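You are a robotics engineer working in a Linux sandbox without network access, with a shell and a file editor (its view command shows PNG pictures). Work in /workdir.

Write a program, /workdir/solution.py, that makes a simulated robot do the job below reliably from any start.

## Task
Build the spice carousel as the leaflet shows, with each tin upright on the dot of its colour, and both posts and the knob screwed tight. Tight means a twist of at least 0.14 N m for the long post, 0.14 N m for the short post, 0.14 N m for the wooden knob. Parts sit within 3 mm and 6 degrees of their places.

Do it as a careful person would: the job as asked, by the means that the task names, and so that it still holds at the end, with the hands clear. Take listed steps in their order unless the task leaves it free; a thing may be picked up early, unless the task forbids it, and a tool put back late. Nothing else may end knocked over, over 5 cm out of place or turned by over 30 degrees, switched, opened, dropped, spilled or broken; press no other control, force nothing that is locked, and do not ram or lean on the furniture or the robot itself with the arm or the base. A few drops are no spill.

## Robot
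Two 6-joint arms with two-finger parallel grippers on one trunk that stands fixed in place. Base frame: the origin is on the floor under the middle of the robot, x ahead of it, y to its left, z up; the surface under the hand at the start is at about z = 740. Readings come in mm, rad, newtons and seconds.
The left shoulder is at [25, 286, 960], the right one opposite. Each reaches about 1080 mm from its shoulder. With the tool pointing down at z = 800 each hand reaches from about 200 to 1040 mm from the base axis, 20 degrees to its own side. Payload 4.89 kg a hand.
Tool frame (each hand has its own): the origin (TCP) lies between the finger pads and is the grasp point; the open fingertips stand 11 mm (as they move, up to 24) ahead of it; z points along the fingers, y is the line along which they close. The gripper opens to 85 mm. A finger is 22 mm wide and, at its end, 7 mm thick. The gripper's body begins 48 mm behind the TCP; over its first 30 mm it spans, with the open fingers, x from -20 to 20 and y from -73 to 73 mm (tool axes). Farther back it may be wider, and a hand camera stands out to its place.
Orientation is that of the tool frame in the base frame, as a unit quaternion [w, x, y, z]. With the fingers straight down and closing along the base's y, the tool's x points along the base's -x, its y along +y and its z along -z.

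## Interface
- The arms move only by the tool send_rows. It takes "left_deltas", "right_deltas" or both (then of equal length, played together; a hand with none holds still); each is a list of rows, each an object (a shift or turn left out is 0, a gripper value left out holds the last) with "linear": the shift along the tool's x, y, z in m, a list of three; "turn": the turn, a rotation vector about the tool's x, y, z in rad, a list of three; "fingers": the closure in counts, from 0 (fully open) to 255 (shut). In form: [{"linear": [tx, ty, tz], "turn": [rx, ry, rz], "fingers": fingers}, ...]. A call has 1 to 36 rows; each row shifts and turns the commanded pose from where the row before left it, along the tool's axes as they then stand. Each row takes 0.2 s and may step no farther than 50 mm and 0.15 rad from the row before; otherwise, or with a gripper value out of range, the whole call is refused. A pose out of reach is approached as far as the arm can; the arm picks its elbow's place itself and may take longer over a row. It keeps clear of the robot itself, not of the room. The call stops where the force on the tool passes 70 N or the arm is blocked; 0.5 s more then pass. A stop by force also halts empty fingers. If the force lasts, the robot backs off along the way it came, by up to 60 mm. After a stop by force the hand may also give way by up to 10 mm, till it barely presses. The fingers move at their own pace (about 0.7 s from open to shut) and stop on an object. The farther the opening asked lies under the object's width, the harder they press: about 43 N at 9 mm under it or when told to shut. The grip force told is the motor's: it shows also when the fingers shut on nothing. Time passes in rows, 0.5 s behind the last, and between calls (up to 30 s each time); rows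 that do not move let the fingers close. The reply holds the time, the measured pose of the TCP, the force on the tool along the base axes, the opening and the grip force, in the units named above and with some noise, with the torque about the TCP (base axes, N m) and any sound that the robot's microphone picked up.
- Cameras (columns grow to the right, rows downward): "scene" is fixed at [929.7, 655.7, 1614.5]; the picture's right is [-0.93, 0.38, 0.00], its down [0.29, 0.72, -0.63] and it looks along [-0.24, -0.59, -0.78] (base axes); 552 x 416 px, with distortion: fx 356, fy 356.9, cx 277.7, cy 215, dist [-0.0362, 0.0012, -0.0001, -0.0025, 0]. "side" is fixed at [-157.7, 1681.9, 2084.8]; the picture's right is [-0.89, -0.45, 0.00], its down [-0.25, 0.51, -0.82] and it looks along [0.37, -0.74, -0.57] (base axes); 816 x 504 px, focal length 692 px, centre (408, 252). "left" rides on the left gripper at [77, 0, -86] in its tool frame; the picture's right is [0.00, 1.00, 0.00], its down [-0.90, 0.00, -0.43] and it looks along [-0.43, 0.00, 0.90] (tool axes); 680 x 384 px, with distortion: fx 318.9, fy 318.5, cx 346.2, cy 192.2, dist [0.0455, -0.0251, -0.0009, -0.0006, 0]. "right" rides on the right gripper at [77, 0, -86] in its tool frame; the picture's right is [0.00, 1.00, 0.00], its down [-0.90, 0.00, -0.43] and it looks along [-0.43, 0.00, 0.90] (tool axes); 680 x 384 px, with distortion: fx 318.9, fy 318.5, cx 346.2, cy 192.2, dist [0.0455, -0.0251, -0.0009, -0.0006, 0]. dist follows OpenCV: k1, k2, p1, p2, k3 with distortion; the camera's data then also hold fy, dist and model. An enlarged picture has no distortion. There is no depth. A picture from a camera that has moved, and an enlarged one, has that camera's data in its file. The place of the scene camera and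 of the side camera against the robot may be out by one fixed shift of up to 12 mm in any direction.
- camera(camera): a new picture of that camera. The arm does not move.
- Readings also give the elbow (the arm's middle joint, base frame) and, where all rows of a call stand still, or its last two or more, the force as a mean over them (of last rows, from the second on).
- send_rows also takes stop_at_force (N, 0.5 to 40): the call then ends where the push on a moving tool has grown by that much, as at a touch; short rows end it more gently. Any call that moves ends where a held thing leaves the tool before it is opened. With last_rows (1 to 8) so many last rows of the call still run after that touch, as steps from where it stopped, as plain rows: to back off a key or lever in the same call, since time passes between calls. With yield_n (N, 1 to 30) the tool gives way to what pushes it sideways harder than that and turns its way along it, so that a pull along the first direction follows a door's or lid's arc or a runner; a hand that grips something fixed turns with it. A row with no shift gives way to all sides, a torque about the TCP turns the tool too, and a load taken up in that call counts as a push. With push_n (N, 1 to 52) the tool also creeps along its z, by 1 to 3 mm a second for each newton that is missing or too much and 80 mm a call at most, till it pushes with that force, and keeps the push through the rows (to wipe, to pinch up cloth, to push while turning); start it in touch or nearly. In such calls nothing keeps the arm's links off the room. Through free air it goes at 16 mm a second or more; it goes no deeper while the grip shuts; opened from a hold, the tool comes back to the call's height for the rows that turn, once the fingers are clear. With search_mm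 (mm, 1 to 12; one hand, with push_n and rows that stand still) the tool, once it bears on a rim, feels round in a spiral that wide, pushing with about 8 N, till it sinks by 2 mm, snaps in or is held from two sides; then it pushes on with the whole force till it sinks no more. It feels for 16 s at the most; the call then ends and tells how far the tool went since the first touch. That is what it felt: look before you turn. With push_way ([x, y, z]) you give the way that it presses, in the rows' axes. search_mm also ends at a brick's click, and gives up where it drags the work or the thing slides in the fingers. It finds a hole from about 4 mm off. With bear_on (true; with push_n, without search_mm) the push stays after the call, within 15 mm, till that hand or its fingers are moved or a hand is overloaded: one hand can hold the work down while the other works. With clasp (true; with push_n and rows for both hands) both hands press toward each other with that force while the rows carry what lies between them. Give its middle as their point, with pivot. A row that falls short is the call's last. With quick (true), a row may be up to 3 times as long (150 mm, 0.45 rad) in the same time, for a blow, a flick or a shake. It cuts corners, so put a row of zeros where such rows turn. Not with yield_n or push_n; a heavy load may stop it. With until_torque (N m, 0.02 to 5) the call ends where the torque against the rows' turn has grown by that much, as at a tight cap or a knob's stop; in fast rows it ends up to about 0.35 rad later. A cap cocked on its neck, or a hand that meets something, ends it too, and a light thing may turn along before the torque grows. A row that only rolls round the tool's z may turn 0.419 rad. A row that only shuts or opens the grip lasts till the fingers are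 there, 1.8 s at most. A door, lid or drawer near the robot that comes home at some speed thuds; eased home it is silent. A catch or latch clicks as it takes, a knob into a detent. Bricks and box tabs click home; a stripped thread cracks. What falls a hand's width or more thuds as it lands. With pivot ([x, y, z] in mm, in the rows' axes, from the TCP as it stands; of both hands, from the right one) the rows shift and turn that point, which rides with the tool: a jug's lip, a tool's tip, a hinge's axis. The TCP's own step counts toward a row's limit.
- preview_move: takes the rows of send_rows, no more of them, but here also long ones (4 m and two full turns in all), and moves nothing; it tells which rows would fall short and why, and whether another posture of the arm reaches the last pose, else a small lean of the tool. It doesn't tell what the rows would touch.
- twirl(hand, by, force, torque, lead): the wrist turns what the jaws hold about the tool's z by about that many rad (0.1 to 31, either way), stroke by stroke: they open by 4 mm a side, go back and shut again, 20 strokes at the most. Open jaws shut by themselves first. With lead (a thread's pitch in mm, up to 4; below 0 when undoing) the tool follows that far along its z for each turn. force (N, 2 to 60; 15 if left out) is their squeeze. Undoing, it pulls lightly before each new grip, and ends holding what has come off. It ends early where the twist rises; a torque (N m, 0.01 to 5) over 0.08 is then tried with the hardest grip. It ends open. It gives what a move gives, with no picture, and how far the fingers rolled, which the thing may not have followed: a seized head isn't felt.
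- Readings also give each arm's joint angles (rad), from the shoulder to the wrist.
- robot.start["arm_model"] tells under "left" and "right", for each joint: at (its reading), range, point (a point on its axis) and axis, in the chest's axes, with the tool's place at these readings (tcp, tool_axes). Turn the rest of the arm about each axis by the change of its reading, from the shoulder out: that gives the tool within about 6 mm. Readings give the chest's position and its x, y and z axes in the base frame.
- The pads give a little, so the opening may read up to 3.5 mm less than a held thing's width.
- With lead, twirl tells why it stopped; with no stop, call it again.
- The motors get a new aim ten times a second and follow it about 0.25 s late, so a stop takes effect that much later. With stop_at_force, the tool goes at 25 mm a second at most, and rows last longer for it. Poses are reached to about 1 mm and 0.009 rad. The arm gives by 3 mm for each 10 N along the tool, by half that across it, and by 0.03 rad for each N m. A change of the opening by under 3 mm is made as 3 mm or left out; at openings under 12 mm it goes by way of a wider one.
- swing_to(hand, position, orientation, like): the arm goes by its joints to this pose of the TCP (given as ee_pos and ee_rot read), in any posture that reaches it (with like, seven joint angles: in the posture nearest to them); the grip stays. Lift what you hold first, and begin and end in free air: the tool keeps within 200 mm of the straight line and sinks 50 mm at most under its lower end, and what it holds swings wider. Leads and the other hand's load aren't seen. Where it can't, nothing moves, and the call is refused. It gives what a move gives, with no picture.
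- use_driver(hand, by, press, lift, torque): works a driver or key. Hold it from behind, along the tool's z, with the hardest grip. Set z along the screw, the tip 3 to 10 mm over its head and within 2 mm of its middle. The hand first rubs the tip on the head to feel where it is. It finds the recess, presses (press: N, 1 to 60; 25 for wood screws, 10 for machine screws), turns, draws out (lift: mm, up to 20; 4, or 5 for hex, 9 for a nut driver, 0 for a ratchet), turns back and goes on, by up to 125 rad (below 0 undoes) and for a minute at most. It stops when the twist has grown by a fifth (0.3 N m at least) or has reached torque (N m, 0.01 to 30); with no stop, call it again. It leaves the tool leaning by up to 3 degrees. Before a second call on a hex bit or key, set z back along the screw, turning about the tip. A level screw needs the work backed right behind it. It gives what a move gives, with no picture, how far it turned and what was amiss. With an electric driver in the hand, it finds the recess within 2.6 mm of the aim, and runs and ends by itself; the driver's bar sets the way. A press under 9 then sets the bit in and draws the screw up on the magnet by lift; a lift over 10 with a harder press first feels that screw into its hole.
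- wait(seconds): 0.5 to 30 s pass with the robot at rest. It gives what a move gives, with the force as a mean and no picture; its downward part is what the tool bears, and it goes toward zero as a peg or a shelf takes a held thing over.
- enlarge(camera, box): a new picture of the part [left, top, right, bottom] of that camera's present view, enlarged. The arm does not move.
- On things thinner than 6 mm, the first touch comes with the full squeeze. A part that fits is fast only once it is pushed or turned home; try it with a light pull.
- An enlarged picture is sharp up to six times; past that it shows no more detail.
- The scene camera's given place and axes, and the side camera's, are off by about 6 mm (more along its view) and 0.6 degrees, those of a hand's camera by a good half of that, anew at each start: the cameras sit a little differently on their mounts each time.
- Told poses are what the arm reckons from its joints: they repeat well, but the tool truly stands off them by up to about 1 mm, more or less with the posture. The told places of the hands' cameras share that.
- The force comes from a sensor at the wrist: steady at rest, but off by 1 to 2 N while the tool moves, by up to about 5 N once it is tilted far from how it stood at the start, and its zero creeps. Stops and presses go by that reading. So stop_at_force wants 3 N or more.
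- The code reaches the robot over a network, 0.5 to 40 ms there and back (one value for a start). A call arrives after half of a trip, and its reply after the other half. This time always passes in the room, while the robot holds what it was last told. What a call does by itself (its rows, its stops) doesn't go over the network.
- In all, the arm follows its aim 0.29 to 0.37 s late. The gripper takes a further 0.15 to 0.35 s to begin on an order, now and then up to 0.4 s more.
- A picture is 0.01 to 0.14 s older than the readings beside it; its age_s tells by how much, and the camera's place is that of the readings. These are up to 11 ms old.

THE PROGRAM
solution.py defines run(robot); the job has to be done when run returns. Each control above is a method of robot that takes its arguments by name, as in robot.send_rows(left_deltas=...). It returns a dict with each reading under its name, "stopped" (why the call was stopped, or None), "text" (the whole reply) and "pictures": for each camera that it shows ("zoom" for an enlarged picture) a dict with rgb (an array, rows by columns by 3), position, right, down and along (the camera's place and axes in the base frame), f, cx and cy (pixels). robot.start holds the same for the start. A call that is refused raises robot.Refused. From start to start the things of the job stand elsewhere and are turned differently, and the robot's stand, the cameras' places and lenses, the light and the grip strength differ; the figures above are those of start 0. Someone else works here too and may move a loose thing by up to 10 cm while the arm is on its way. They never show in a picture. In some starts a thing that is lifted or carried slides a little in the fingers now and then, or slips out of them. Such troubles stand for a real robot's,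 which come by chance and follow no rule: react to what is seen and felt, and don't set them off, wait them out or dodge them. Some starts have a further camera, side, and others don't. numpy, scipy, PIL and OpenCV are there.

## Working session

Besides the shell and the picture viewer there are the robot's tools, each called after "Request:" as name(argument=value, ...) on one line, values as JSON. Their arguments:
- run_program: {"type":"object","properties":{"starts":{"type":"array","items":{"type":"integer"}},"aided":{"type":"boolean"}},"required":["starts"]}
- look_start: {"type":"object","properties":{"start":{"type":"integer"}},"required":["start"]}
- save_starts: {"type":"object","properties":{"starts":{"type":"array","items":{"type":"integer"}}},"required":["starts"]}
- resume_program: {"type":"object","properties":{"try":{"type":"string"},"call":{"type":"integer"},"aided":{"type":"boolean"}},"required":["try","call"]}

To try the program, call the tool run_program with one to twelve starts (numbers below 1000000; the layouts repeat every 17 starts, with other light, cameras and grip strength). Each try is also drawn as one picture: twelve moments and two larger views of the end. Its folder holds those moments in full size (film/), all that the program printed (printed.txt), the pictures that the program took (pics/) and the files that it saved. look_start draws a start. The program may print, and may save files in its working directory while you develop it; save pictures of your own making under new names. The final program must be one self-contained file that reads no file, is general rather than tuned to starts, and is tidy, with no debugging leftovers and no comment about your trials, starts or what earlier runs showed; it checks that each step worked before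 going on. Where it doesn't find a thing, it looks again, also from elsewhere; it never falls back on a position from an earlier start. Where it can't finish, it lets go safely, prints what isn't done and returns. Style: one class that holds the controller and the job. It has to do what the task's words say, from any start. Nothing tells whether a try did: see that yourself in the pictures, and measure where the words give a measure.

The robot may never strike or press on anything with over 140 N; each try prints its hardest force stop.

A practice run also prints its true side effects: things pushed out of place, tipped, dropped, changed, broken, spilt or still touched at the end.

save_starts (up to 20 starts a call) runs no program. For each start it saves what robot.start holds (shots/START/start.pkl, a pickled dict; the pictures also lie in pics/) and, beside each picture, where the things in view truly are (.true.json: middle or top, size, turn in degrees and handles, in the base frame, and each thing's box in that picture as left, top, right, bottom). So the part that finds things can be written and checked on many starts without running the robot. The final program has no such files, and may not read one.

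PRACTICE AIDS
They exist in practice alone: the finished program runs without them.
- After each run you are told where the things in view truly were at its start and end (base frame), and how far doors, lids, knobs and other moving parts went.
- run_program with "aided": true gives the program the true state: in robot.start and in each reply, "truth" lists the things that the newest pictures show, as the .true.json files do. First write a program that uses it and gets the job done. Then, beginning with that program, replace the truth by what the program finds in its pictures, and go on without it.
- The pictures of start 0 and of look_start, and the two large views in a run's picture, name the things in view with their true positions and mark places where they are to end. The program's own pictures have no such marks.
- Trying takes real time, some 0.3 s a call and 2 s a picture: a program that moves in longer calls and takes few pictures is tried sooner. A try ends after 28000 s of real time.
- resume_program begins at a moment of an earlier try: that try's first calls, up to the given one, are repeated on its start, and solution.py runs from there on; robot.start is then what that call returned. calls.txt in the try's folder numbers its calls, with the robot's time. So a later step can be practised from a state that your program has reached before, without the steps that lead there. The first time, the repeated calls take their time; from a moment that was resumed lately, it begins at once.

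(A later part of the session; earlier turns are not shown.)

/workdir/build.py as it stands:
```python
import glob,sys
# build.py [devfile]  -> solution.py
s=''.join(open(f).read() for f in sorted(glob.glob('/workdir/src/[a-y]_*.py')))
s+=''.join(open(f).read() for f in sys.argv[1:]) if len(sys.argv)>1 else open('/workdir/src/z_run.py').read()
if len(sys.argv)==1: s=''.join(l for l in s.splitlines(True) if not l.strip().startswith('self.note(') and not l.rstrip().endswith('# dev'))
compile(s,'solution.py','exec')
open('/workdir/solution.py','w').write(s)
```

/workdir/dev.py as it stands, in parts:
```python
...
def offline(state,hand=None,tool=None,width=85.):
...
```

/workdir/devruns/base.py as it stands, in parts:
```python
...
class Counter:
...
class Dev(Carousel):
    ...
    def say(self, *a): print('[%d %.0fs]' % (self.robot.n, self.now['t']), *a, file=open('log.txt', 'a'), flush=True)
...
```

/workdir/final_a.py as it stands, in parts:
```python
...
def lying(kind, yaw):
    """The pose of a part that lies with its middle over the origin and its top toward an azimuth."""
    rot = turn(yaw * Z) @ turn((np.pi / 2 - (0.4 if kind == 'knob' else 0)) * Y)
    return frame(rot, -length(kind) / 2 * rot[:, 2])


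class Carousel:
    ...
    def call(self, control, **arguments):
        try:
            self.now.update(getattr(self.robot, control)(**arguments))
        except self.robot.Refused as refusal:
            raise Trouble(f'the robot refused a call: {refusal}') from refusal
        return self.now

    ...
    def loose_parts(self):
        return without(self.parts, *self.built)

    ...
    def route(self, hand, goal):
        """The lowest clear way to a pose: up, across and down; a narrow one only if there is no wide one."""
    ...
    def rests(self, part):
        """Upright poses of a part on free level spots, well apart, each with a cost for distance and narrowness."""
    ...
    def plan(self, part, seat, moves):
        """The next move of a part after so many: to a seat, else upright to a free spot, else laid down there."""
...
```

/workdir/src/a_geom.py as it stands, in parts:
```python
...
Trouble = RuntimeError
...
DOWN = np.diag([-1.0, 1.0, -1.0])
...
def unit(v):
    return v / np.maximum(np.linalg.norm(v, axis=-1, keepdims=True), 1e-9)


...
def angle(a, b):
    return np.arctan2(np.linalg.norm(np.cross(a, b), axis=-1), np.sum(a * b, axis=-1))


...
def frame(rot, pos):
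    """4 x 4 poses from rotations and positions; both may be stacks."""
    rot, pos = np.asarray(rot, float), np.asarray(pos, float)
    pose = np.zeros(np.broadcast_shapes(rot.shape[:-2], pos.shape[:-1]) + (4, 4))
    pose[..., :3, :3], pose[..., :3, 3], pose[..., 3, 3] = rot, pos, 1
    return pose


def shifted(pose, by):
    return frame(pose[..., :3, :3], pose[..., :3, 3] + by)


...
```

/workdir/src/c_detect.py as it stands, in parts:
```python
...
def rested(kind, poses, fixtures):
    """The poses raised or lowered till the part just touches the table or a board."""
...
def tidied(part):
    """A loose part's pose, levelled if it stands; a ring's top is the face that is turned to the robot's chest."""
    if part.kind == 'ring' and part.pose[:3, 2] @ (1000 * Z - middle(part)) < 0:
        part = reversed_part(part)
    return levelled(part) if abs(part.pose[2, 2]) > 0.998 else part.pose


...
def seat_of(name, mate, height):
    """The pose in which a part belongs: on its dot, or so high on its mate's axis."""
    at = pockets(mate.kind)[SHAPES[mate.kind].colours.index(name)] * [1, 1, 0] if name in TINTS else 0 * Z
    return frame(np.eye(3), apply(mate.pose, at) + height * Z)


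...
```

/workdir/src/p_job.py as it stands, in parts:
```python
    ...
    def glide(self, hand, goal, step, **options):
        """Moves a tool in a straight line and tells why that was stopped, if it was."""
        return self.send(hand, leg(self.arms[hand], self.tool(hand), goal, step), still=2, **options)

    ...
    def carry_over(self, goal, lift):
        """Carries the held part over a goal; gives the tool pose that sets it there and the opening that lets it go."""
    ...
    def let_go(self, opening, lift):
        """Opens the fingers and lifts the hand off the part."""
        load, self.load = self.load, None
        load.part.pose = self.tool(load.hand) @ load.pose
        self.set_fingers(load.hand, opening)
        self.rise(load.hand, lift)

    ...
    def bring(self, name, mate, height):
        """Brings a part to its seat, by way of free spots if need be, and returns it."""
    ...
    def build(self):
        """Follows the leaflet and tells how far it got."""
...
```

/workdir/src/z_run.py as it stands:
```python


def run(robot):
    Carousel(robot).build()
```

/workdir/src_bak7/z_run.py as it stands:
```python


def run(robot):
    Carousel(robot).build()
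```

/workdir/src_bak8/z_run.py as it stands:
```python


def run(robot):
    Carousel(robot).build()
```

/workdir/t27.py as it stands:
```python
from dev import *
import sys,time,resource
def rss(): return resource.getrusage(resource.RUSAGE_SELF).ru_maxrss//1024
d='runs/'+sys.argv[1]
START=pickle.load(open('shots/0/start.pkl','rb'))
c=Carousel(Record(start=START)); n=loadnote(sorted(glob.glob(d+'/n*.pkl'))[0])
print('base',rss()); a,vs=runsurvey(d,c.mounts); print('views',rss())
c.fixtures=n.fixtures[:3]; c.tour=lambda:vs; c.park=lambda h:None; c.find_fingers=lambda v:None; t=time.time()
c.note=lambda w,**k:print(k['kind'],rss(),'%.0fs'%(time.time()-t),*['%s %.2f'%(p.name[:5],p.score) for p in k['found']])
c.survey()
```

```bash
cd /workdir && export OMP_NUM_THREADS=1 OPENBLAS_NUM_THREADS=1; nproc; cat > t34.py <<'EOF'
from dev import *
import sys,time
c=offline('runs/%s/state_1.pkl'%sys.argv[1]); rng=np.random.default_rng(0)
foot=c.built[0]
for kind in ('ring','knob'):
    part=[p for p in c.loose_parts() if p.kind==kind][0]; seat=frame(np.eye(3),foot.pose[:3,3]+(140 if kind=='ring' else 239)*Z); out=[]
    spots=[p for _,p in c.rests(part)]
    for k in range(8):
        at=spots[rng.integers(len(spots))][:3,3]
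        pose=lying(kind,rng.uniform(0,6.3)) if kind=='ring' else frame(DOWN,0*Z)
        part.pose=rested(kind,shifted(pose,at[None]),c.fixtures)[0]; part.pose=tidied(part); s=''; t=time.time()
        for m in range(4):
            mv=c.plan(part,seat,m)
            if np.isinf(mv.cost): s+=' NONE'; break
            s+=' (%s %d w%d c%.0f az%.1f)'%(mv.hand[0],mv.grip.lean,mv.grip.width,mv.cost,mv.goal[2,2])
            if mv.goal is seat: break
            part.pose=mv.goal
        print(kind,at.round(),s,'%.0fs'%(time.time()-t))
EOF
python t34.py 025_start158 2>&1 | tail -20 & (for r in 025_start162 025_start167; do python t27.py $r | grep -E "^(ring|knob|short|long)"; done) ; wait; grep -n "did not\|send_rows" runs/028_start190/calls.txt | sed -n 55,75p | tr '\n' ';'
```

```text
1
ring 364 26s ring 1.30 ring 1.25
long post 364 29s long  0.71
knob 364 32s knob 0.96
short post 364 37s short 0.68
ring 364 27s ring 1.37 ring 1.26
long post 364 29s long  0.80
knob 364 31s knob 1.02
short post 364 36s short 0.77
ring [1056. -232.  740.]  (r 90 w12 c24 az0.0) (l 45 w44 c18 az1.0) (l 0 w44 c3 az1.0) 16s
ring [1056.  568.  740.]  (l 60 w44 c21 az0.0) (l 45 w44 c17 az1.0) (l 0 w44 c3 az1.0) 10s
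ring [536. 548. 740.]  (l 45 w44 c16 az1.0) (l 0 w44 c3 az1.0) 9s
ring [576. 488. 740.]  (l 45 w44 c16 az1.0) (l 0 w44 c3 az1.0) 9s
ring [776. 568. 740.]  (l 45 w44 c16 az1.0) (l 0 w44 c3 az1.0) 11s
ring [516. -12. 740.]  (l 45 w44 c16 az1.0) (l 0 w44 c3 az1.0) 12s
ring [576.  28. 740.]  (r 15 w44 c8 az1.0) 4s
ring [ 636. -412.  740.]  (r 45 w44 c20 az1.0) (r 0 w44 c4 az1.0) 11s
knob [436. -92. 740.]  (r 135 w37 c27 az0.4) (r 30 w37 c13 az1.0) (l 0 w37 c3 az1.0) 11s
knob [576. 528. 740.]  (l 135 w37 c26 az0.4) (l 30 w37 c12 az1.0) (l 0 w37 c3 az1.0) 8s
knob [436. 148. 740.]  (l 135 w37 c27 az0.4) (l 30 w37 c13 az1.0) (l 0 w37 c3 az1.0) 10s
knob [ 976. -252.  740.]  (r 135 w37 c28 az0.4) (l 30 w37 c12 az1.0) (l 0 w37 c3 az1.0) 9s
knob [576. 448. 740.]  (l 135 w37 c27 az0.4) (l 45 w37 c13 az1.0) (l 0 w37 c3 az1.0) 9s
knob [716. 488. 749.]  (l 135 w37 c26 az0.4) (l 30 w37 c12 az1.0) (l 0 w37 c3 az1.0) 8s
knob [756. 568. 740.]  (l 135 w37 c27 az0.4) (l 30 w37 c12 az1.0) (l 0 w37 c3 az1.0) 7s
knob [596. -32. 740.]  (r 135 w37 c28 az0.4) (l 30 w37 c12 az1.0) (l 0 w37 c3 az1.0) 9s
140:140 237.0 s send_rows;143:143 241.7 s send_rows;146:146 245.7 s send_rows;149:149 250.0 s send_rows;152:152 255.0 s send_rows;155:155 257.5 s send_rows;158:158 260.5 s send_rows;161:161 263.4 s send_rows;164:164 274.4 s send_rows;166:166 275.6 s send_rows;168:168 284.1 s send_rows;171:171 289.6 s send_rows;174:174 293.5 s send_rows;178:178 298.1 s send_rows;181:181 302.8 s send_rows;183:183 308.3 s send_rows;186:186 311.1 s send_rows;189:189 316.0 s send_rows;192:192 320.2 s send_rows;195:195 324.4 s send_rows;198:198 328.9 s send_rows;
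```

Request:
save_starts(starts=[190])

```text
shots/190: start.pkl, pics/000_scene.true.json, pics/000_right.true.json, pics/000_left.true.json, pics/000_side.true.json
```

```bash
cd /workdir && cat > devruns/r7.py <<'EOF'
def run(robot):
    class First: start = pickle.load(open('/workdir/shots/190/start.pkl', 'rb')); Refused = robot.Refused
    c = Dev(Counter(First)); c.robot = Counter(robot); c.now.update(robot.start); c.last = 0; t = time.time()
    c.busy = 'left'
    try: c.build()
    except Exception: c.say(traceback.format_exc())
    c.say('done', len(c.built), time.time() - t, time.process_time())
EOF
python build.py devruns/base.py devruns/r7.py; sed -n 176,187p runs/028_start190/calls.txt
```

```text
176 293.6 s enlarge
177 293.7 s preview_move
178 298.1 s send_rows
179 298.2 s enlarge
180 298.2 s enlarge
181 302.8 s send_rows
182 302.9 s preview_move
183 308.3 s send_rows
184 308.3 s enlarge
185 308.4 s preview_move
186 311.1 s send_rows
187 311.1 s enlarge
```

Request:
resume_program(try="028_start190", call=181)

```text
start 190: the program ran to its end; ended at 613 s after 157 calls; force stops 0; side effects: none; picture: runs/034_start190/film.png
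truly, at the start (base frame, mm): carousel foot middle [598.0, 168.0, 775.0], turned 125.0 degrees; bearing ring middle [776.0, 206.0, 746.0], turned -58.0 degrees; red spice tin middle [445.0, -54.0, 775.0], turned -107.0 degrees; yellow spice tin middle [558.0, -19.0, 784.0], turned -90.0 degrees; green spice tin middle [706.0, -19.0, 784.0], turned -90.0 degrees; blue spice tin middle [470.0, -233.0, 775.0], turned 167.0 degrees; orange spice tin middle [716.0, -104.0, 784.0], turned -67.0 degrees; purple spice tin middle [881.0, -202.0, 762.0], turned 94.0 degrees; white spice tin middle [620.0, -274.0, 784.0], turned 6.0 degrees; large carrier middle [736.0, 528.0, 762.0], turned -90.0 degrees; bearing ring middle [346.0, 455.0, 746.0], turned -138.0 degrees; pink spice tin middle [632.0, -167.0, 784.0], turned -90.0 degrees; teal spice tin middle [632.0, -19.0, 784.0], turned -90.0 degrees; brown spice tin middle [535.0, -340.0, 762.0], turned 176.0 degrees; grey spice tin middle [645.0, -91.0, 784.0], turned 83.0 degrees; beige spice tin middle [725.0, -336.0, 762.0], turned -178.0 degrees
truly, at the end (base frame, mm): carousel foot middle [598.0, 168.0, 775.0], turned 125.0 degrees; bearing ring middle [599.0, 168.0, 764.0], turned 63.0 degrees; red spice tin middle [445.0, -54.0, 775.0], turned -107.0 degrees; yellow spice tin middle [558.0, -19.0, 784.0], turned -90.0 degrees; green spice tin middle [706.0, -19.0, 784.0], turned -90.0 degrees; blue spice tin middle [470.0, -233.0, 775.0], turned 167.0 degrees; orange spice tin middle [716.0, -104.0, 784.0], turned -67.0 degrees; purple spice tin middle [881.0, -202.0, 762.0], turned 94.0 degrees; white spice tin middle [620.0, -274.0, 784.0], turned 6.0 degrees; large carrier middle [736.0, 528.0, 762.0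], turned -90.0 degrees; bearing ring middle [346.0, 455.0, 746.0], turned -138.0 degrees; pink spice tin middle [632.0, -167.0, 784.0], turned -90.0 degrees; teal spice tin middle [632.0, -19.0, 784.0], turned -90.0 degrees; brown spice tin middle [535.0, -340.0, 762.0], turned 176.0 degrees; grey spice tin middle [645.0, -91.0, 784.0], turned 83.0 degrees; beige spice tin middle [725.0, -336.0, 762.0], turned -178.0 degrees
Stopped: too many setbacks. Not done: large carrier, long post, white tin, purple tin, orange tin, blue tin, green tin, yellow tin, red tin, ring, small carrier, short post, beige tin, grey tin, brown tin, teal tin, pink tin, knob
```

```bash
cd /workdir; grep -v "found.*tin\|found [a-z]* [0-9.]* \[.*;.*;.*;" runs/034_start190/log.txt | cut -c1-190
```

```text
[75 401s]  found large carrier 1.20 [735. 530. 762.] 1.00;
[75 401s]  found small carrier 1.07 [506. 395. 761.] 1.00;
[75 401s]  found foot 1.08 [598. 169. 773.] 1.00;
[75 401s]  found ring 1.17 [345. 457. 745.] 1.00; ring 0.83 [792. 209. 760.] 0.02;
[75 401s]  found long post 0.75 [788. -29. 815.] 1.00;
[75 401s]  found knob 1.02 [ 763. -271.  763.] 1.00;
[75 401s]  found short post 0.65 [ 730. -168.  760.] -0.03;
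[79 442s] plan ring left (45, 44, 2.0) [754.6  249.24 739.99] cost 18.5 open 62 room 25.0
[87 462s]  inspect ring [-1.4  1.   1. ] 2.0deg score 0.66 at [790.15 209.95 761.09] az 0.009
[87 462s] plan ring left (45, 44, 2.0) [754.6  249.24 739.99] cost 17.7 open 62 room 25.0
[91 481s]  hover 0.65 [0.3 0.8 0.1] 0.0deg
[96 491s]  closed w 42.4 grip 17 F [-3.1, 2.0, 1.0]
[101 503s]  load [ 1.3  0.  -1.3] 0.5deg s0.64 | [ 1.3  0.  -1.3] 0.5deg s0.64 |
[103 510s]  down [-0.27  0.21 -0.3 ] F [-0.9, 1.3, 0.0] T [-0.21, -0.17, -0.14] w 42.4 stopped in row 13 (left hand): the force on the tool changed by as much as was asked; the 
[105 514s] plan ring left (0, 44, 0.5) direct cost 5.8 open 62 room 13.8
[112 530s]  mate foot [ 0.01  0.39 -0.44] yaw 0.0 score 0.74 at [597.04 170.18 738.47]
[120 539s]  inspect ring [ 0.5  0.3 -1. ] 0.6deg score 0.80 at [754.83 249.67 744.67] az 1.000
[120 539s] plan ring left (0, 44, 0.5) direct cost 6.0 open 62 room 11.0
[124 548s]  hover 0.82 [-0.2 -0.3  0.2] 0.0deg
[129 557s]  closed w 43.7 grip 20 F [0.4, 0.2, 0.7]
[133 564s]  load [ 0.8 -0.1 -1.3] 1.2deg s0.77 | [ 0.8 -0.1 -1.3] 1.2deg s0.77 |
[134 564s]  mate foot [ 0.1  -0.06  0.3 ] yaw -0.0 score 0.70 at [597.14 170.12 738.78]
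[140 580s]  insert [ 0.67 -0.2   1.06] F [0.1, -0.2, 0.6] T [0.02, 0.08, 0.01] w 42.8 stopped in row 17 (left hand): the force on the tool changed by as much as was asked; the 
[149 595s]  mate foot [ 0.1  -0.06  0.  ] yaw -0.0 score 0.79 at [597.24 170.06 738.78]
[149 595s]  verify ring moved [ 0.3 -0.1  1. ] 0.7deg off seat [0.51 0.07 0.06] tilt 0.7 score 0.81
[149 595s] saved 1
[157 613s] done 2 249.3878915309906 78.51601039
```

```bash
cd /workdir; cat > devruns/r8.py <<'EOF'
class Stress(Dev):
    def check_tins(self, hand):
        if self.todo[0][0] != 'ring' or self.cheated > 1: super().check_tins(hand)
        if self.todo[0][0] == 'small carrier': self.cheated += 1
    def reopen(self, part):
        self.cheated += 2; self.say('REOPEN', part.name); super().reopen(part)
    def do_step(self, step):
        if step[0] != 'red' or self.cheated: return super().do_step(step)
        part = self.bring('red', [p for p in self.built if p.kind == 'large carrier'][0], 4)
        part.step = step; self.built.append(part); self.todo.remove(step); self.cheated = 1
    def fit_part(self, mate, height):
        hand, part = self.load.hand, self.load.part
        if part.name != 'red' or self.cheated: return super().fit_part(mate, height)
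        seat = seat_of('red', mate, height); tool, opening = self.carry_over(seat, 31)
        out = unit((seat - mate.pose)[:3, 3] * [1, 1, 0]); by = self.rng.choice([-13, 9, 14, 24]) * out
        self.glide(hand, shifted(tool, 31 * Z + by), 4); self.say('TOPPLE', by); self.let_go(opening + 4, 40)
        part.pose, part.mate, part.seen_by, part.sure = seat, mate, hand, True
    def travel(self, hand, goal):
        load = self.load
        if load and load.part.kind != 'tin' and self.todo[0] not in self.dropped:
            self.dropped.add(self.todo[0])
            if self.rng.random() < 0.65:
                way = self.route(hand, goal)[:34]; k = int(self.rng.integers(0, min(len(way), 20))); way = way[:k + 4]
                rows = self.rows(hand, way); rows[hand + '_deltas'][k]['fingers'] = 0; rows[hand + '_deltas'] += [{}, {}]
                self.call('send_rows', **rows)
                self.say('DROP', load.part.name, 'at', way[k, :3, 3], 'row', k, 'lean %.0f' % np.degrees(angle(way[k, :3, 2], -Z)))
                raise Trouble('dropped on purpose')
        return super().travel(hand, goal)
def run(robot):
    c = Stress(Counter(robot)); t = time.time(); c.dropped = set(); c.cheated = 0
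    c.rng = np.random.default_rng(int(abs(robot.start['left_ee_pos'][0]) * 10 + robot.start['pictures']['left']['rgb'].sum() % 1000))
    try: c.build()
    except Exception: c.say(traceback.format_exc()[-600:])
    c.say('done', len(c.built), time.time() - t, time.process_time())
EOF
python build.py devruns/base.py devruns/r8.py; df -h /workdir | tail -1
```

```text
/dev/vda        252G   15G   67G  19% /
```

Request:
run_program(starts=[1,3,5,6,7,9,12,15])

```text
start 1: the program ran to its end; ended at 955 s after 594 calls; force stops 0; side effects: none; picture: runs/035_start1/film.png
truly, at the start (base frame, mm): carousel foot middle [769.0, 199.0, 775.0], turned -152.0 degrees; bearing ring middle [797.0, 389.0, 755.0], turned 85.0 degrees; red spice tin middle [495.0, -97.0, 775.0], turned -46.0 degrees; yellow spice tin middle [608.0, 31.0, 784.0], turned -90.0 degrees; green spice tin middle [756.0, 31.0, 784.0], turned -90.0 degrees; blue spice tin middle [470.0, -189.0, 775.0], turned 176.0 degrees; orange spice tin middle [756.0, -117.0, 784.0], turned -90.0 degrees; purple spice tin middle [756.0, -43.0, 784.0], turned -90.0 degrees; white spice tin middle [684.0, -290.0, 762.0], turned -175.0 degrees; large carrier middle [786.0, 578.0, 762.0], turned -90.0 degrees; bearing ring middle [507.0, 534.0, 746.0], turned -169.0 degrees; pink spice tin middle [682.0, -117.0, 784.0], turned -90.0 degrees; teal spice tin middle [689.0, 43.0, 784.0], turned 100.0 degrees; brown spice tin middle [500.0, -15.0, 775.0], turned 24.0 degrees; grey spice tin middle [682.0, -43.0, 784.0], turned -90.0 degrees; beige spice tin middle [756.0, -191.0, 784.0], turned -90.0 degrees
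truly, at the end (base frame, mm): carousel foot middle [692.0, 212.0, 775.0], turned -152.0 degrees; bearing ring middle [691.0, 212.0, 764.0], turned 5.0 degrees; red spice tin middle [495.0, -97.0, 775.0], turned -46.0 degrees; yellow spice tin middle [608.0, 31.0, 784.0], turned -90.0 degrees; green spice tin middle [756.0, 31.0, 784.0], turned -90.0 degrees; blue spice tin middle [470.0, -189.0, 775.0], turned 176.0 degrees; orange spice tin middle [756.0, -117.0, 784.0], turned -90.0 degrees; purple spice tin middle [756.0, -43.0, 784.0], turned -90.0 degrees; white spice tin middle [684.0, -290.0, 762.0], turned -175.0 degrees; large carrier middle [735.0, 362.0, 778.0], turned -106.0 degrees; bearing ring middle [507.0, 534.0, 746.0], turned -169.0 degrees; pink spice tin middle [682.0, -117.0, 784.0], turned -90.0 degrees; teal spice tin middle [689.0, 43.0, 784.0], turned 100.0 degrees; brown spice tin middle [500.0, -15.0, 775.0], turned 24.0 degrees; grey spice tin middle [682.0, -43.0, 784.0], turned -90.0 degrees; beige spice tin middle [756.0, -191.0, 784.0], turned -90.0 degrees
Setback with the ring: dropped on purpose.
Setback with the large carrier: dropped on purpose.
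Setback with the large carrier: the large carrier is not in sight.
Setback with the large carrier: the large carrier is not in sight.
Setback with the large carrier: the large carrier is not in sight.
Setback with the large carrier: the large carrier is not in sight.
Setback with the large carrier: the large carrier is not in sight.
Setback with the large carrier: the large carrier is not in sight.
Stopped: the large carrier is not in sight. Not done: large carrier, long post, white tin, purple tin, orange tin, blue tin, green tin, yellow tin, red tin, ring, small carrier, short post, beige tin, grey tin, brown tin, teal tin, pink tin, knob

start 3: the program ran to its end; ended at 938 s after 595 calls; force stops 0; side effects: none; picture: runs/035_start3/film.png
truly, at the start (base frame, mm): carousel foot middle [598.0, 168.0, 775.0], turned 125.0 degrees; bearing ring middle [776.0, 206.0, 746.0], turned -58.0 degrees; red spice tin middle [445.0, -54.0, 775.0], turned -107.0 degrees; yellow spice tin middle [558.0, -19.0, 784.0], turned -90.0 degrees; green spice tin middle [706.0, -19.0, 784.0], turned -90.0 degrees; blue spice tin middle [470.0, -233.0, 775.0], turned 167.0 degrees; orange spice tin middle [716.0, -104.0, 784.0], turned -67.0 degrees; purple spice tin middle [881.0, -202.0, 762.0], turned 94.0 degrees; white spice tin middle [620.0, -274.0, 784.0], turned 6.0 degrees; large carrier middle [736.0, 528.0, 762.0], turned -90.0 degrees; bearing ring middle [346.0, 455.0, 746.0], turned -138.0 degrees; pink spice tin middle [632.0, -167.0, 784.0], turned -90.0 degrees; teal spice tin middle [632.0, -19.0, 784.0], turned -90.0 degrees; brown spice tin middle [535.0, -340.0, 762.0], turned 176.0 degrees; grey spice tin middle [645.0,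 -91.0, 784.0], turned 83.0 degrees; beige spice tin middle [725.0, -336.0, 762.0], turned -178.0 degrees
truly, at the end (base frame, mm): carousel foot middle [598.0, 168.0, 775.0], turned 125.0 degrees; bearing ring middle [642.0, 178.0, 764.0], turned -53.0 degrees; red spice tin middle [445.0, -54.0, 775.0], turned -107.0 degrees; yellow spice tin middle [558.0, -19.0, 784.0], turned -90.0 degrees; green spice tin middle [706.0, -19.0, 784.0], turned -90.0 degrees; blue spice tin middle [470.0, -233.0, 775.0], turned 167.0 degrees; orange spice tin middle [716.0, -104.0, 784.0], turned -67.0 degrees; purple spice tin middle [881.0, -202.0, 762.0], turned 94.0 degrees; white spice tin middle [620.0, -274.0, 784.0], turned 6.0 degrees; large carrier middle [683.0, 381.0, 773.0], turned -100.0 degrees; bearing ring middle [598.0, 168.0, 764.0], turned 177.0 degrees; pink spice tin middle [632.0, -167.0, 784.0], turned -90.0 degrees; teal spice tin middle [632.0, -19.0, 784.0], turned -90.0 degrees; brown spice tin middle [535.0, -340.0, 762.0], turned 176.0 degrees; grey spice tin middle [645.0, -91.0, 784.0], turned 83.0 degrees; beige spice tin middle [725.0, -336.0, 762.0], turned -178.0 degrees
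Setback with the ring: dropped on purpose.
Setback with the large carrier: dropped on purpose.
Setback with the large carrier: the large carrier is not in sight.
Setback with the large carrier: the large carrier is not in sight.
Setback with the large carrier: the large carrier is not in sight.
Setback with the large carrier: the large carrier is not in sight.
Setback with the large carrier: the large carrier is not in sight.
Setback with the large carrier: the large carrier is not in sight.
Stopped: the large carrier is not in sight. Not done: large carrier, long post, white tin, purple tin, orange tin, blue tin, green tin, yellow tin, red tin, ring, small carrier, short post, beige tin, grey tin, brown tin, teal tin, pink tin, knob

start 5: the program ran to its end; ended at 1007 s after 561 calls; force stops 0; side effects: none; picture: runs/035_start5/film.png
truly, at the start (base frame, mm): carousel foot middle [757.0, 42.0, 775.0], turned 10.0 degrees; bearing ring middle [850.0, 256.0, 755.0], turned -150.0 degrees; red spice tin middle [549.0, -230.0, 775.0], turned -50.0 degrees; yellow spice tin middle [658.0, -119.0, 784.0], turned -90.0 degrees; green spice tin middle [806.0, -119.0, 784.0], turned -90.0 degrees; blue spice tin middle [658.0, -267.0, 784.0], turned -90.0 degrees; orange spice tin middle [738.0, -294.0, 784.0], turned -10.0 degrees; purple spice tin middle [810.0, -234.0, 784.0], turned 164.0 degrees; white spice tin middle [738.0, -436.0, 762.0], turned 176.0 degrees; large carrier middle [910.0, 459.0, 762.0], turned 3.0 degrees; bearing ring middle [614.0, 494.0, 755.0], turned 86.0 degrees; pink spice tin middle [899.0, -446.0, 762.0], turned 169.0 degrees; teal spice tin middle [729.0, -96.0, 784.0], turned -168.0 degrees; brown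 spice tin middle [540.0, -359.0, 775.0], turned 136.0 degrees; grey spice tin middle [732.0, -193.0, 784.0], turned -90.0 degrees; beige spice tin middle [822.0, -335.0, 784.0], turned -161.0 degrees
truly, at the end (base frame, mm): carousel foot middle [757.0, 42.0, 775.0], turned 10.0 degrees; bearing ring middle [778.0, 88.0, 764.0], turned -156.0 degrees; red spice tin middle [549.0, -230.0, 775.0], turned -50.0 degrees; yellow spice tin middle [658.0, -119.0, 784.0], turned -90.0 degrees; green spice tin middle [806.0, -119.0, 784.0], turned -90.0 degrees; blue spice tin middle [658.0, -267.0, 784.0], turned -90.0 degrees; orange spice tin middle [738.0, -294.0, 784.0], turned -10.0 degrees; purple spice tin middle [810.0, -234.0, 784.0], turned 164.0 degrees; white spice tin middle [738.0, -436.0, 762.0], turned 176.0 degrees; large carrier middle [910.0, 459.0, 762.0], turned 3.0 degrees; bearing ring middle [614.0, 494.0, 755.0], turned 86.0 degrees; pink spice tin middle [911.0, -449.0, 762.0], turned 165.0 degrees; teal spice tin middle [729.0, -96.0, 784.0], turned -168.0 degrees; brown spice tin middle [540.0, -359.0, 775.0], turned 136.0 degrees; grey spice tin middle [732.0, -193.0, 784.0], turned -90.0 degrees; beige spice tin middle [822.0, -335.0, 784.0], turned -161.0 degrees
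Setback with the ring: dropped on purpose.
Setback with the ring: the ring is not where it was seen.
Setback with the ring: the fingers did not close on the ring.
Setback with the ring: the ring has been moved.
Setback with the ring: the fingers did not close on the ring.
Setback with the ring: the ring has been moved.
Setback with the ring: the ring has been moved.
Stopped: the ring has been moved. Not done: ring, large carrier, long post, white tin, purple tin, orange tin, blue tin, green tin, yellow tin, red tin, ring, small carrier, short post, beige tin, grey tin, brown tin, teal tin, pink tin, knob

start 6: the program ran to its end; ended at 2324 s after 1278 calls; force stops 0; side effects: none; picture: runs/035_start6/film.png
truly, at the start (base frame, mm): carousel foot middle [723.0, 24.0, 775.0], turned -15.0 degrees; bearing ring middle [788.0, 205.0, 755.0], turned -90.0 degrees; red spice tin middle [566.0, -272.0, 784.0], turned 5.0 degrees; yellow spice tin middle [558.0, -169.0, 784.0], turned -90.0 degrees; green spice tin middle [706.0, -169.0, 784.0], turned -90.0 degrees; blue spice tin middle [451.0, -193.0, 775.0], turned -18.0 degrees; orange spice tin middle [706.0, -317.0, 784.0], turned -90.0 degrees; purple spice tin middle [727.0, -248.0, 784.0], turned -48.0 degrees; white spice tin middle [609.0, -426.0, 784.0], turned -104.0 degrees; large carrier middle [736.0, 378.0, 762.0], turned -90.0 degrees; bearing ring middle [534.0, 412.0, 755.0], turned 3.0 degrees; pink spice tin middle [632.0, -317.0, 784.0], turned -90.0 degrees; teal spice tin middle [632.0, -169.0, 784.0], turned -90.0 degrees; brown spice tin middle [539.0, -412.0, 784.0], turned 136.0 degrees; grey spice tin middle [632.0, -243.0, 784.0], turned -90.0 degrees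; beige spice tin middle [700.0, -492.0, 762.0], turned -2.0 degrees
truly, at the end (base frame, mm): carousel foot middle [723.0, 24.0, 775.0], turned -15.0 degrees; bearing ring middle [723.0, 24.0, 764.0], turned -170.0 degrees; red spice tin middle [657.0, 62.0, 809.0], turned 81.0 degrees; yellow spice tin middle [654.0, -4.0, 809.0], turned -117.0 degrees; green spice tin middle [702.0, -47.0, 809.0], turned -71.0 degrees; blue spice tin middle [765.0, -37.0, 809.0], turned 54.0 degrees; orange spice tin middle [798.0, 19.0, 809.0], turned -134.0 degrees; purple spice tin middle [774.0, 80.0, 809.0], turned -102.0 degrees; white spice tin middle [711.0, 99.0, 809.0], turned -30.0 degrees; large carrier middle [723.0, 24.0, 783.0], turned -120.0 degrees; bearing ring middle [644.0, 200.0, 759.0], turned 128.0 degrees; pink spice tin middle [632.0, -317.0, 784.0], turned -90.0 degrees; teal spice tin middle [632.0, -169.0, 784.0], turned -90.0 degrees; brown spice tin middle [539.0, -412.0, 784.0], turned 136.0 degrees; grey spice tin middle [711.0, -249.0, 784.0], turned -84.0 degrees; beige spice tin middle [700.0, -492.0, 762.0], turned -2.0 degrees
Setback with the ring: dropped on purpose.
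Setback with the long post: dropped on purpose.
The long post is tight at 0.20 N m.
Setback with the red tin: the grey tin has been moved.
Setback with the ring: dropped on purpose.
Setback with the ring: no hand can take the ring where it is.
Setback with the ring: the ring is not in sight.
Setback with the ring: no hand can take the ring where it is.
Setback with the ring: no hand can take the ring where it is.
Setback with the ring: the ring is not in sight.
Setback with the ring: the ring is not in sight.
Setback with the ring: no hand can take the ring where it is.
Stopped: no hand can take the ring where it is. Not done: ring, small carrier, short post, beige tin, grey tin, brown tin, teal tin, pink tin, knob

start 7: the program ran to its end; ended at 2981 s after 1612 calls; force stops 0; side effects: none; picture: runs/035_start7/film.png
truly, at the start (base frame, mm): carousel foot middle [740.0, 118.0, 775.0], turned 111.0 degrees; bearing ring middle [854.0, 297.0, 755.0], turned 95.0 degrees; red spice tin middle [468.0, -134.0, 775.0], turned -38.0 degrees; yellow spice tin middle [658.0, -69.0, 784.0], turned -90.0 degrees; green spice tin middle [806.0, -69.0, 784.0], turned -90.0 degrees; blue spice tin middle [566.0, -108.0, 775.0], turned 54.0 degrees; orange spice tin middle [806.0, -217.0, 784.0], turned -90.0 degrees; purple spice tin middle [726.0, -247.0, 784.0], turned -94.0 degrees; white spice tin middle [775.0, -390.0, 762.0], turned 5.0 degrees; large carrier middle [926.0, 475.0, 762.0], turned 94.0 degrees; bearing ring middle [616.0, 542.0, 755.0], turned 108.0 degrees; pink spice tin middle [670.0, -394.0, 762.0], turned 180.0 degrees; teal spice tin middle [732.0, -69.0, 784.0], turned -90.0 degrees; brown spice tin middle [528.0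, -238.0, 775.0], turned -130.0 degrees; grey spice tin middle [732.0, -143.0, 784.0], turned -90.0 degrees; beige spice tin middle [862.0, -301.0, 784.0], turned 80.0 degrees
truly, at the end (base frame, mm): carousel foot middle [740.0, 118.0, 775.0], turned 111.0 degrees; bearing ring middle [740.0, 118.0, 764.0], turned -146.0 degrees; red spice tin middle [806.0, 80.0, 809.0], turned 64.0 degrees; yellow spice tin middle [809.0, 146.0, 809.0], turned -79.0 degrees; green spice tin middle [761.0, 190.0, 809.0], turned -70.0 degrees; blue spice tin middle [698.0, 179.0, 809.0], turned 113.0 degrees; orange spice tin middle [665.0, 124.0, 809.0], turned -145.0 degrees; purple spice tin middle [689.0, 64.0, 809.0], turned -85.0 degrees; white spice tin middle [752.0, 43.0, 809.0], turned 156.0 degrees; large carrier middle [740.0, 118.0, 783.0], turned 60.0 degrees; bearing ring middle [740.0, 118.0, 886.0], turned 59.0 degrees; pink spice tin middle [795.0, 107.0, 931.0], turned -118.0 degrees; teal spice tin middle [768.0, 167.0, 931.0], turned 27.0 degrees; brown spice tin middle [704.0, 157.0, 931.0], turned -148.0 degrees; grey spice tin middle [692.0, 95.0, 931.0], turned -145.0 degrees; beige spice tin middle [747.0, 65.0, 931.0], turned 159.0 degrees
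Setback with the ring: dropped on purpose.
The long post is tight at 0.20 N m.
Setback with the small carrier: dropped on purpose.
The short post is tight at 0.21 N m.
Setback with the knob: dropped on purpose.
Setback with the knob: no hand can take the knob where it is.
Setback with the knob: no hand can take the knob where it is.
Setback with the knob: no hand can take the knob where it is.
Setback with the knob: no hand can take the knob where it is.
Setback with the knob: no hand can take the knob where it is.
Setback with the knob: no hand can take the knob where it is.
Stopped: no hand can take the knob where it is. Not done: knob

start 9: the program ran to its end; ended at 4398 s after 2187 calls; force stops 0; side effects: none; picture: runs/035_start9/film.png
truly, at the start (base frame, mm): carousel foot middle [663.0, 153.0, 775.0], turned 155.0 degrees; bearing ring middle [814.0, 361.0, 755.0], turned -104.0 degrees; red spice tin middle [608.0, -93.0, 784.0], turned -90.0 degrees; yellow spice tin middle [608.0, -19.0, 784.0], turned -90.0 degrees; green spice tin middle [756.0, -19.0, 784.0], turned -90.0 degrees; blue spice tin middle [517.0, -37.0, 775.0], turned 129.0 degrees; orange spice tin middle [676.0, -169.0, 784.0], turned -70.0 degrees; purple spice tin middle [852.0, -337.0, 762.0], turned 5.0 degrees; white spice tin middle [679.0, -69.0, 784.0], turned 139.0 degrees; large carrier middle [786.0, 528.0, 762.0], turned -90.0 degrees; bearing ring middle [401.0, 448.0, 746.0], turned -40.0 degrees; pink spice tin middle [757.0, -92.0, 784.0], turned -159.0 degrees; teal spice tin middle [691.0, 9.0, 784.0], turned 7.0 degrees; brown spice tin middle [499.0, -239.0, 762.0], turned -80.0 degrees; grey spice tin middle [607.0, -354.0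, 762.0], turned -177.0 degrees; beige spice tin middle [773.0, -233.0, 784.0], turned -150.0 degrees
truly, at the end (base frame, mm): carousel foot middle [663.0, 153.0, 775.0], turned 155.0 degrees; bearing ring middle [664.0, 153.0, 764.0], turned -47.0 degrees; red spice tin middle [597.0, 190.0, 809.0], turned -111.0 degrees; yellow spice tin middle [594.0, 125.0, 809.0], turned -162.0 degrees; green spice tin middle [642.0, 82.0, 809.0], turned -108.0 degrees; blue spice tin middle [705.0, 92.0, 809.0], turned -178.0 degrees; orange spice tin middle [737.0, 148.0, 809.0], turned 7.0 degrees; purple spice tin middle [715.0, 209.0, 809.0], turned -25.0 degrees; white spice tin middle [653.0, 228.0, 809.0], turned 158.0 degrees; large carrier middle [663.0, 153.0, 783.0], turned -120.0 degrees; bearing ring middle [663.0, 153.0, 886.0], turned -81.0 degrees; pink spice tin middle [609.0, 160.0, 931.0], turned 177.0 degrees; teal spice tin middle [640.0, 104.0, 931.0], turned 106.0 degrees; brown spice tin middle [702.0, 115.0, 931.0], turned 90.0 degrees; grey spice tin middle [712.0, 179.0, 931.0], turned -161.0 degrees; beige spice tin middle [654.0, 208.0, 931.0], turned -61.0 degrees
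Setback with the ring: dropped on purpose.
Setback with the large carrier: dropped on purpose.
The long post is tight at 0.20 N m.
Setback with the orange tin: the right hand did not arrive: stopped in row 14 (right hand): the held thing left the tool; the commanded pose is now the measured one.
Setback with the ring: dropped on purpose.
Setback with the red tin: the red tin is not where it was seen.
Setback with the red tin: the red tin is not where it was seen.
Setback with the red tin: the red tin is not where it was seen.
Setback with the small carrier: dropped on purpose.
Setback with the short post: dropped on purpose.
The short post is tight at 0.21 N m.
Setback with the beige tin: the right hand did not arrive: stopped in row 10 (right hand): the held thing left the tool; the commanded pose is now the measured one.
Setback with the knob: dropped on purpose.
The knob is tight at 0.21 N m.
The carousel is built, and both posts and the knob are tight.

start 12: the program ran to its end; ended at 2164 s after 1137 calls; force stops 0; side effects: none; picture: runs/035_start12/film.png
truly, at the start (base frame, mm): carousel foot middle [703.0, 69.0, 775.0], turned 87.0 degrees; bearing ring middle [786.0, 209.0, 755.0], turned -64.0 degrees; red spice tin middle [459.0, -189.0, 775.0], turned 14.0 degrees; yellow spice tin middle [524.0, -116.0, 784.0], turned 134.0 degrees; green spice tin middle [706.0, -119.0, 784.0], turned -90.0 degrees; blue spice tin middle [558.0, -267.0, 784.0], turned -90.0 degrees; orange spice tin middle [786.0, -184.0, 784.0], turned -77.0 degrees; purple spice tin middle [706.0, -193.0, 784.0], turned -90.0 degrees; white spice tin middle [680.0, -447.0, 762.0], turned 3.0 degrees; large carrier middle [736.0, 428.0, 762.0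], turned -90.0 degrees; bearing ring middle [528.0, 474.0, 755.0], turned 54.0 degrees; pink spice tin middle [494.0, -443.0, 762.0], turned -24.0 degrees; teal spice tin middle [630.0, -108.0, 784.0], turned 173.0 degrees; brown spice tin middle [390.0, -274.0, 775.0], turned 82.0 degrees; grey spice tin middle [632.0, -193.0, 784.0], turned -90.0 degrees; beige spice tin middle [696.0, -333.0, 784.0], turned 85.0 degrees
truly, at the end (base frame, mm): carousel foot middle [703.0, 69.0, 775.0], turned 87.0 degrees; bearing ring middle [703.0, 69.0, 764.0], turned -115.0 degrees; red spice tin middle [576.0, 149.0, 762.0], turned 45.0 degrees; yellow spice tin middle [634.0, 43.0, 809.0], turned 98.0 degrees; green spice tin middle [681.0, -2.0, 809.0], turned -82.0 degrees; blue spice tin middle [744.0, 7.0, 809.0], turned -11.0 degrees; orange spice tin middle [778.0, 63.0, 809.0], turned -129.0 degrees; purple spice tin middle [755.0, 124.0, 809.0], turned -126.0 degrees; white spice tin middle [694.0, 144.0, 809.0], turned 119.0 degrees; large carrier middle [703.0, 69.0, 783.0], turned -121.0 degrees; bearing ring middle [703.0, 69.0, 886.0], turned 8.0 degrees; pink spice tin middle [494.0, -443.0, 762.0], turned -24.0 degrees; teal spice tin middle [630.0, -108.0, 784.0], turned 173.0 degrees; brown spice tin middle [390.0, -274.0, 775.0], turned 82.0 degrees; grey spice tin middle [632.0, -193.0, 784.0], turned -90.0 degrees; beige spice tin middle [696.0, -333.0, 784.0], turned 85.0 degrees
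Setback with the ring: dropped on purpose.
Setback with the large carrier: dropped on purpose.
The long post is tight at 0.21 N m.
Setback with the small carrier: dropped on purpose.
Setback with the red tin: the red tin is not in sight.
Setback with the red tin: the red tin is not in sight.
Setback with the red tin: the red tin is not in sight.
Setback with the red tin: the red tin is not in sight.
Setback with the red tin: the red tin is not in sight.
Setback with the red tin: the red tin is not in sight.
Stopped: the red tin is not in sight. Not done: red tin, small carrier, short post, beige tin, grey tin, brown tin, teal tin, pink tin, knob

start 15: the program ran to its end; ended at 2249 s after 1265 calls; force stops 0; side effects: none; picture: runs/035_start15/film.png
truly, at the start (base frame, mm): carousel foot middle [878.0, 224.0, 775.0], turned 18.0 degrees; bearing ring middle [897.0, 417.0, 755.0], turned -79.0 degrees; red spice tin middle [576.0, 5.0, 775.0], turned -21.0 degrees; yellow spice tin middle [708.0, 31.0, 784.0], turned -90.0 degrees; green spice tin middle [856.0, 31.0, 784.0], turned -90.0 degrees; blue spice tin middle [565.0, -125.0, 775.0], turned -144.0 degrees; orange spice tin middle [849.0, -132.0, 784.0], turned 95.0 degrees; purple spice tin middle [856.0, -43.0, 784.0], turned -90.0 degrees; white spice tin middle [781.0, -295.0, 762.0], turned 1.0 degrees; large carrier middle [886.0, 578.0, 762.0], turned -90.0 degrees; bearing ring middle [530.0, 478.0, 746.0], turned 51.0 degrees; pink spice tin middle [782.0, -117.0, 784.0], turned -90.0 degrees; teal spice tin middle [786.0, 58.0, 784.0], turned 47.0 degrees; brown spice tin middle [618.0, -216.0, 762.0], turned 89.0 degrees; grey spice tin middle [782.0, -43.0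, 784.0], turned -90.0 degrees; beige spice tin middle [986.0, -302.0, 762.0], turned 12.0 degrees
truly, at the end (base frame, mm): carousel foot middle [878.0, 224.0, 775.0], turned 17.0 degrees; bearing ring middle [884.0, 282.0, 764.0], turned -90.0 degrees; red spice tin middle [824.0, 250.0, 811.0], turned -122.0 degrees; yellow spice tin middle [814.0, 187.0, 809.0], turned -81.0 degrees; green spice tin middle [868.0, 151.0, 809.0], turned -35.0 degrees; blue spice tin middle [929.0, 169.0, 809.0], turned 163.0 degrees; orange spice tin middle [953.0, 230.0, 809.0], turned 98.0 degrees; purple spice tin middle [921.0, 287.0, 809.0], turned -26.0 degrees; white spice tin middle [857.0, 296.0, 809.0], turned 65.0 degrees; large carrier middle [878.0, 224.0, 783.0], turned -111.0 degrees; bearing ring middle [878.0, 224.0, 764.0], turned 14.0 degrees; pink spice tin middle [782.0, -117.0, 784.0], turned -90.0 degrees; teal spice tin middle [786.0, 58.0, 784.0], turned 47.0 degrees; brown spice tin middle [618.0, -216.0, 762.0], turned 89.0 degrees; grey spice tin middle [782.0, -43.0, 784.0], turned -90.0 degrees; beige spice tin middle [986.0, -302.0, 762.0], turned 12.0 degrees
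Setback with the ring: dropped on purpose.
Setback with the large carrier: dropped on purpose.
Setback with the long post: dropped on purpose.
The long post is tight at 0.22 N m.
Setback with the red tin: the red tin is not where it was seen.
Setback with the ring: the ring is not in sight.
Setback with the red tin: no hand can take the red tin where it is.
Setback with the red tin: no hand can take the red tin where it is.
Setback with the red tin: no hand can take the red tin where it is.
Setback with the red tin: no hand can take the red tin where it is.
Setback with the red tin: no hand can take the red tin where it is.
Setback with the red tin: no hand can take the red tin where it is.
Stopped: no hand can take the red tin where it is. Not done: red tin, ring, small carrier, short post, beige tin, grey tin, brown tin, teal tin, pink tin, knob
```

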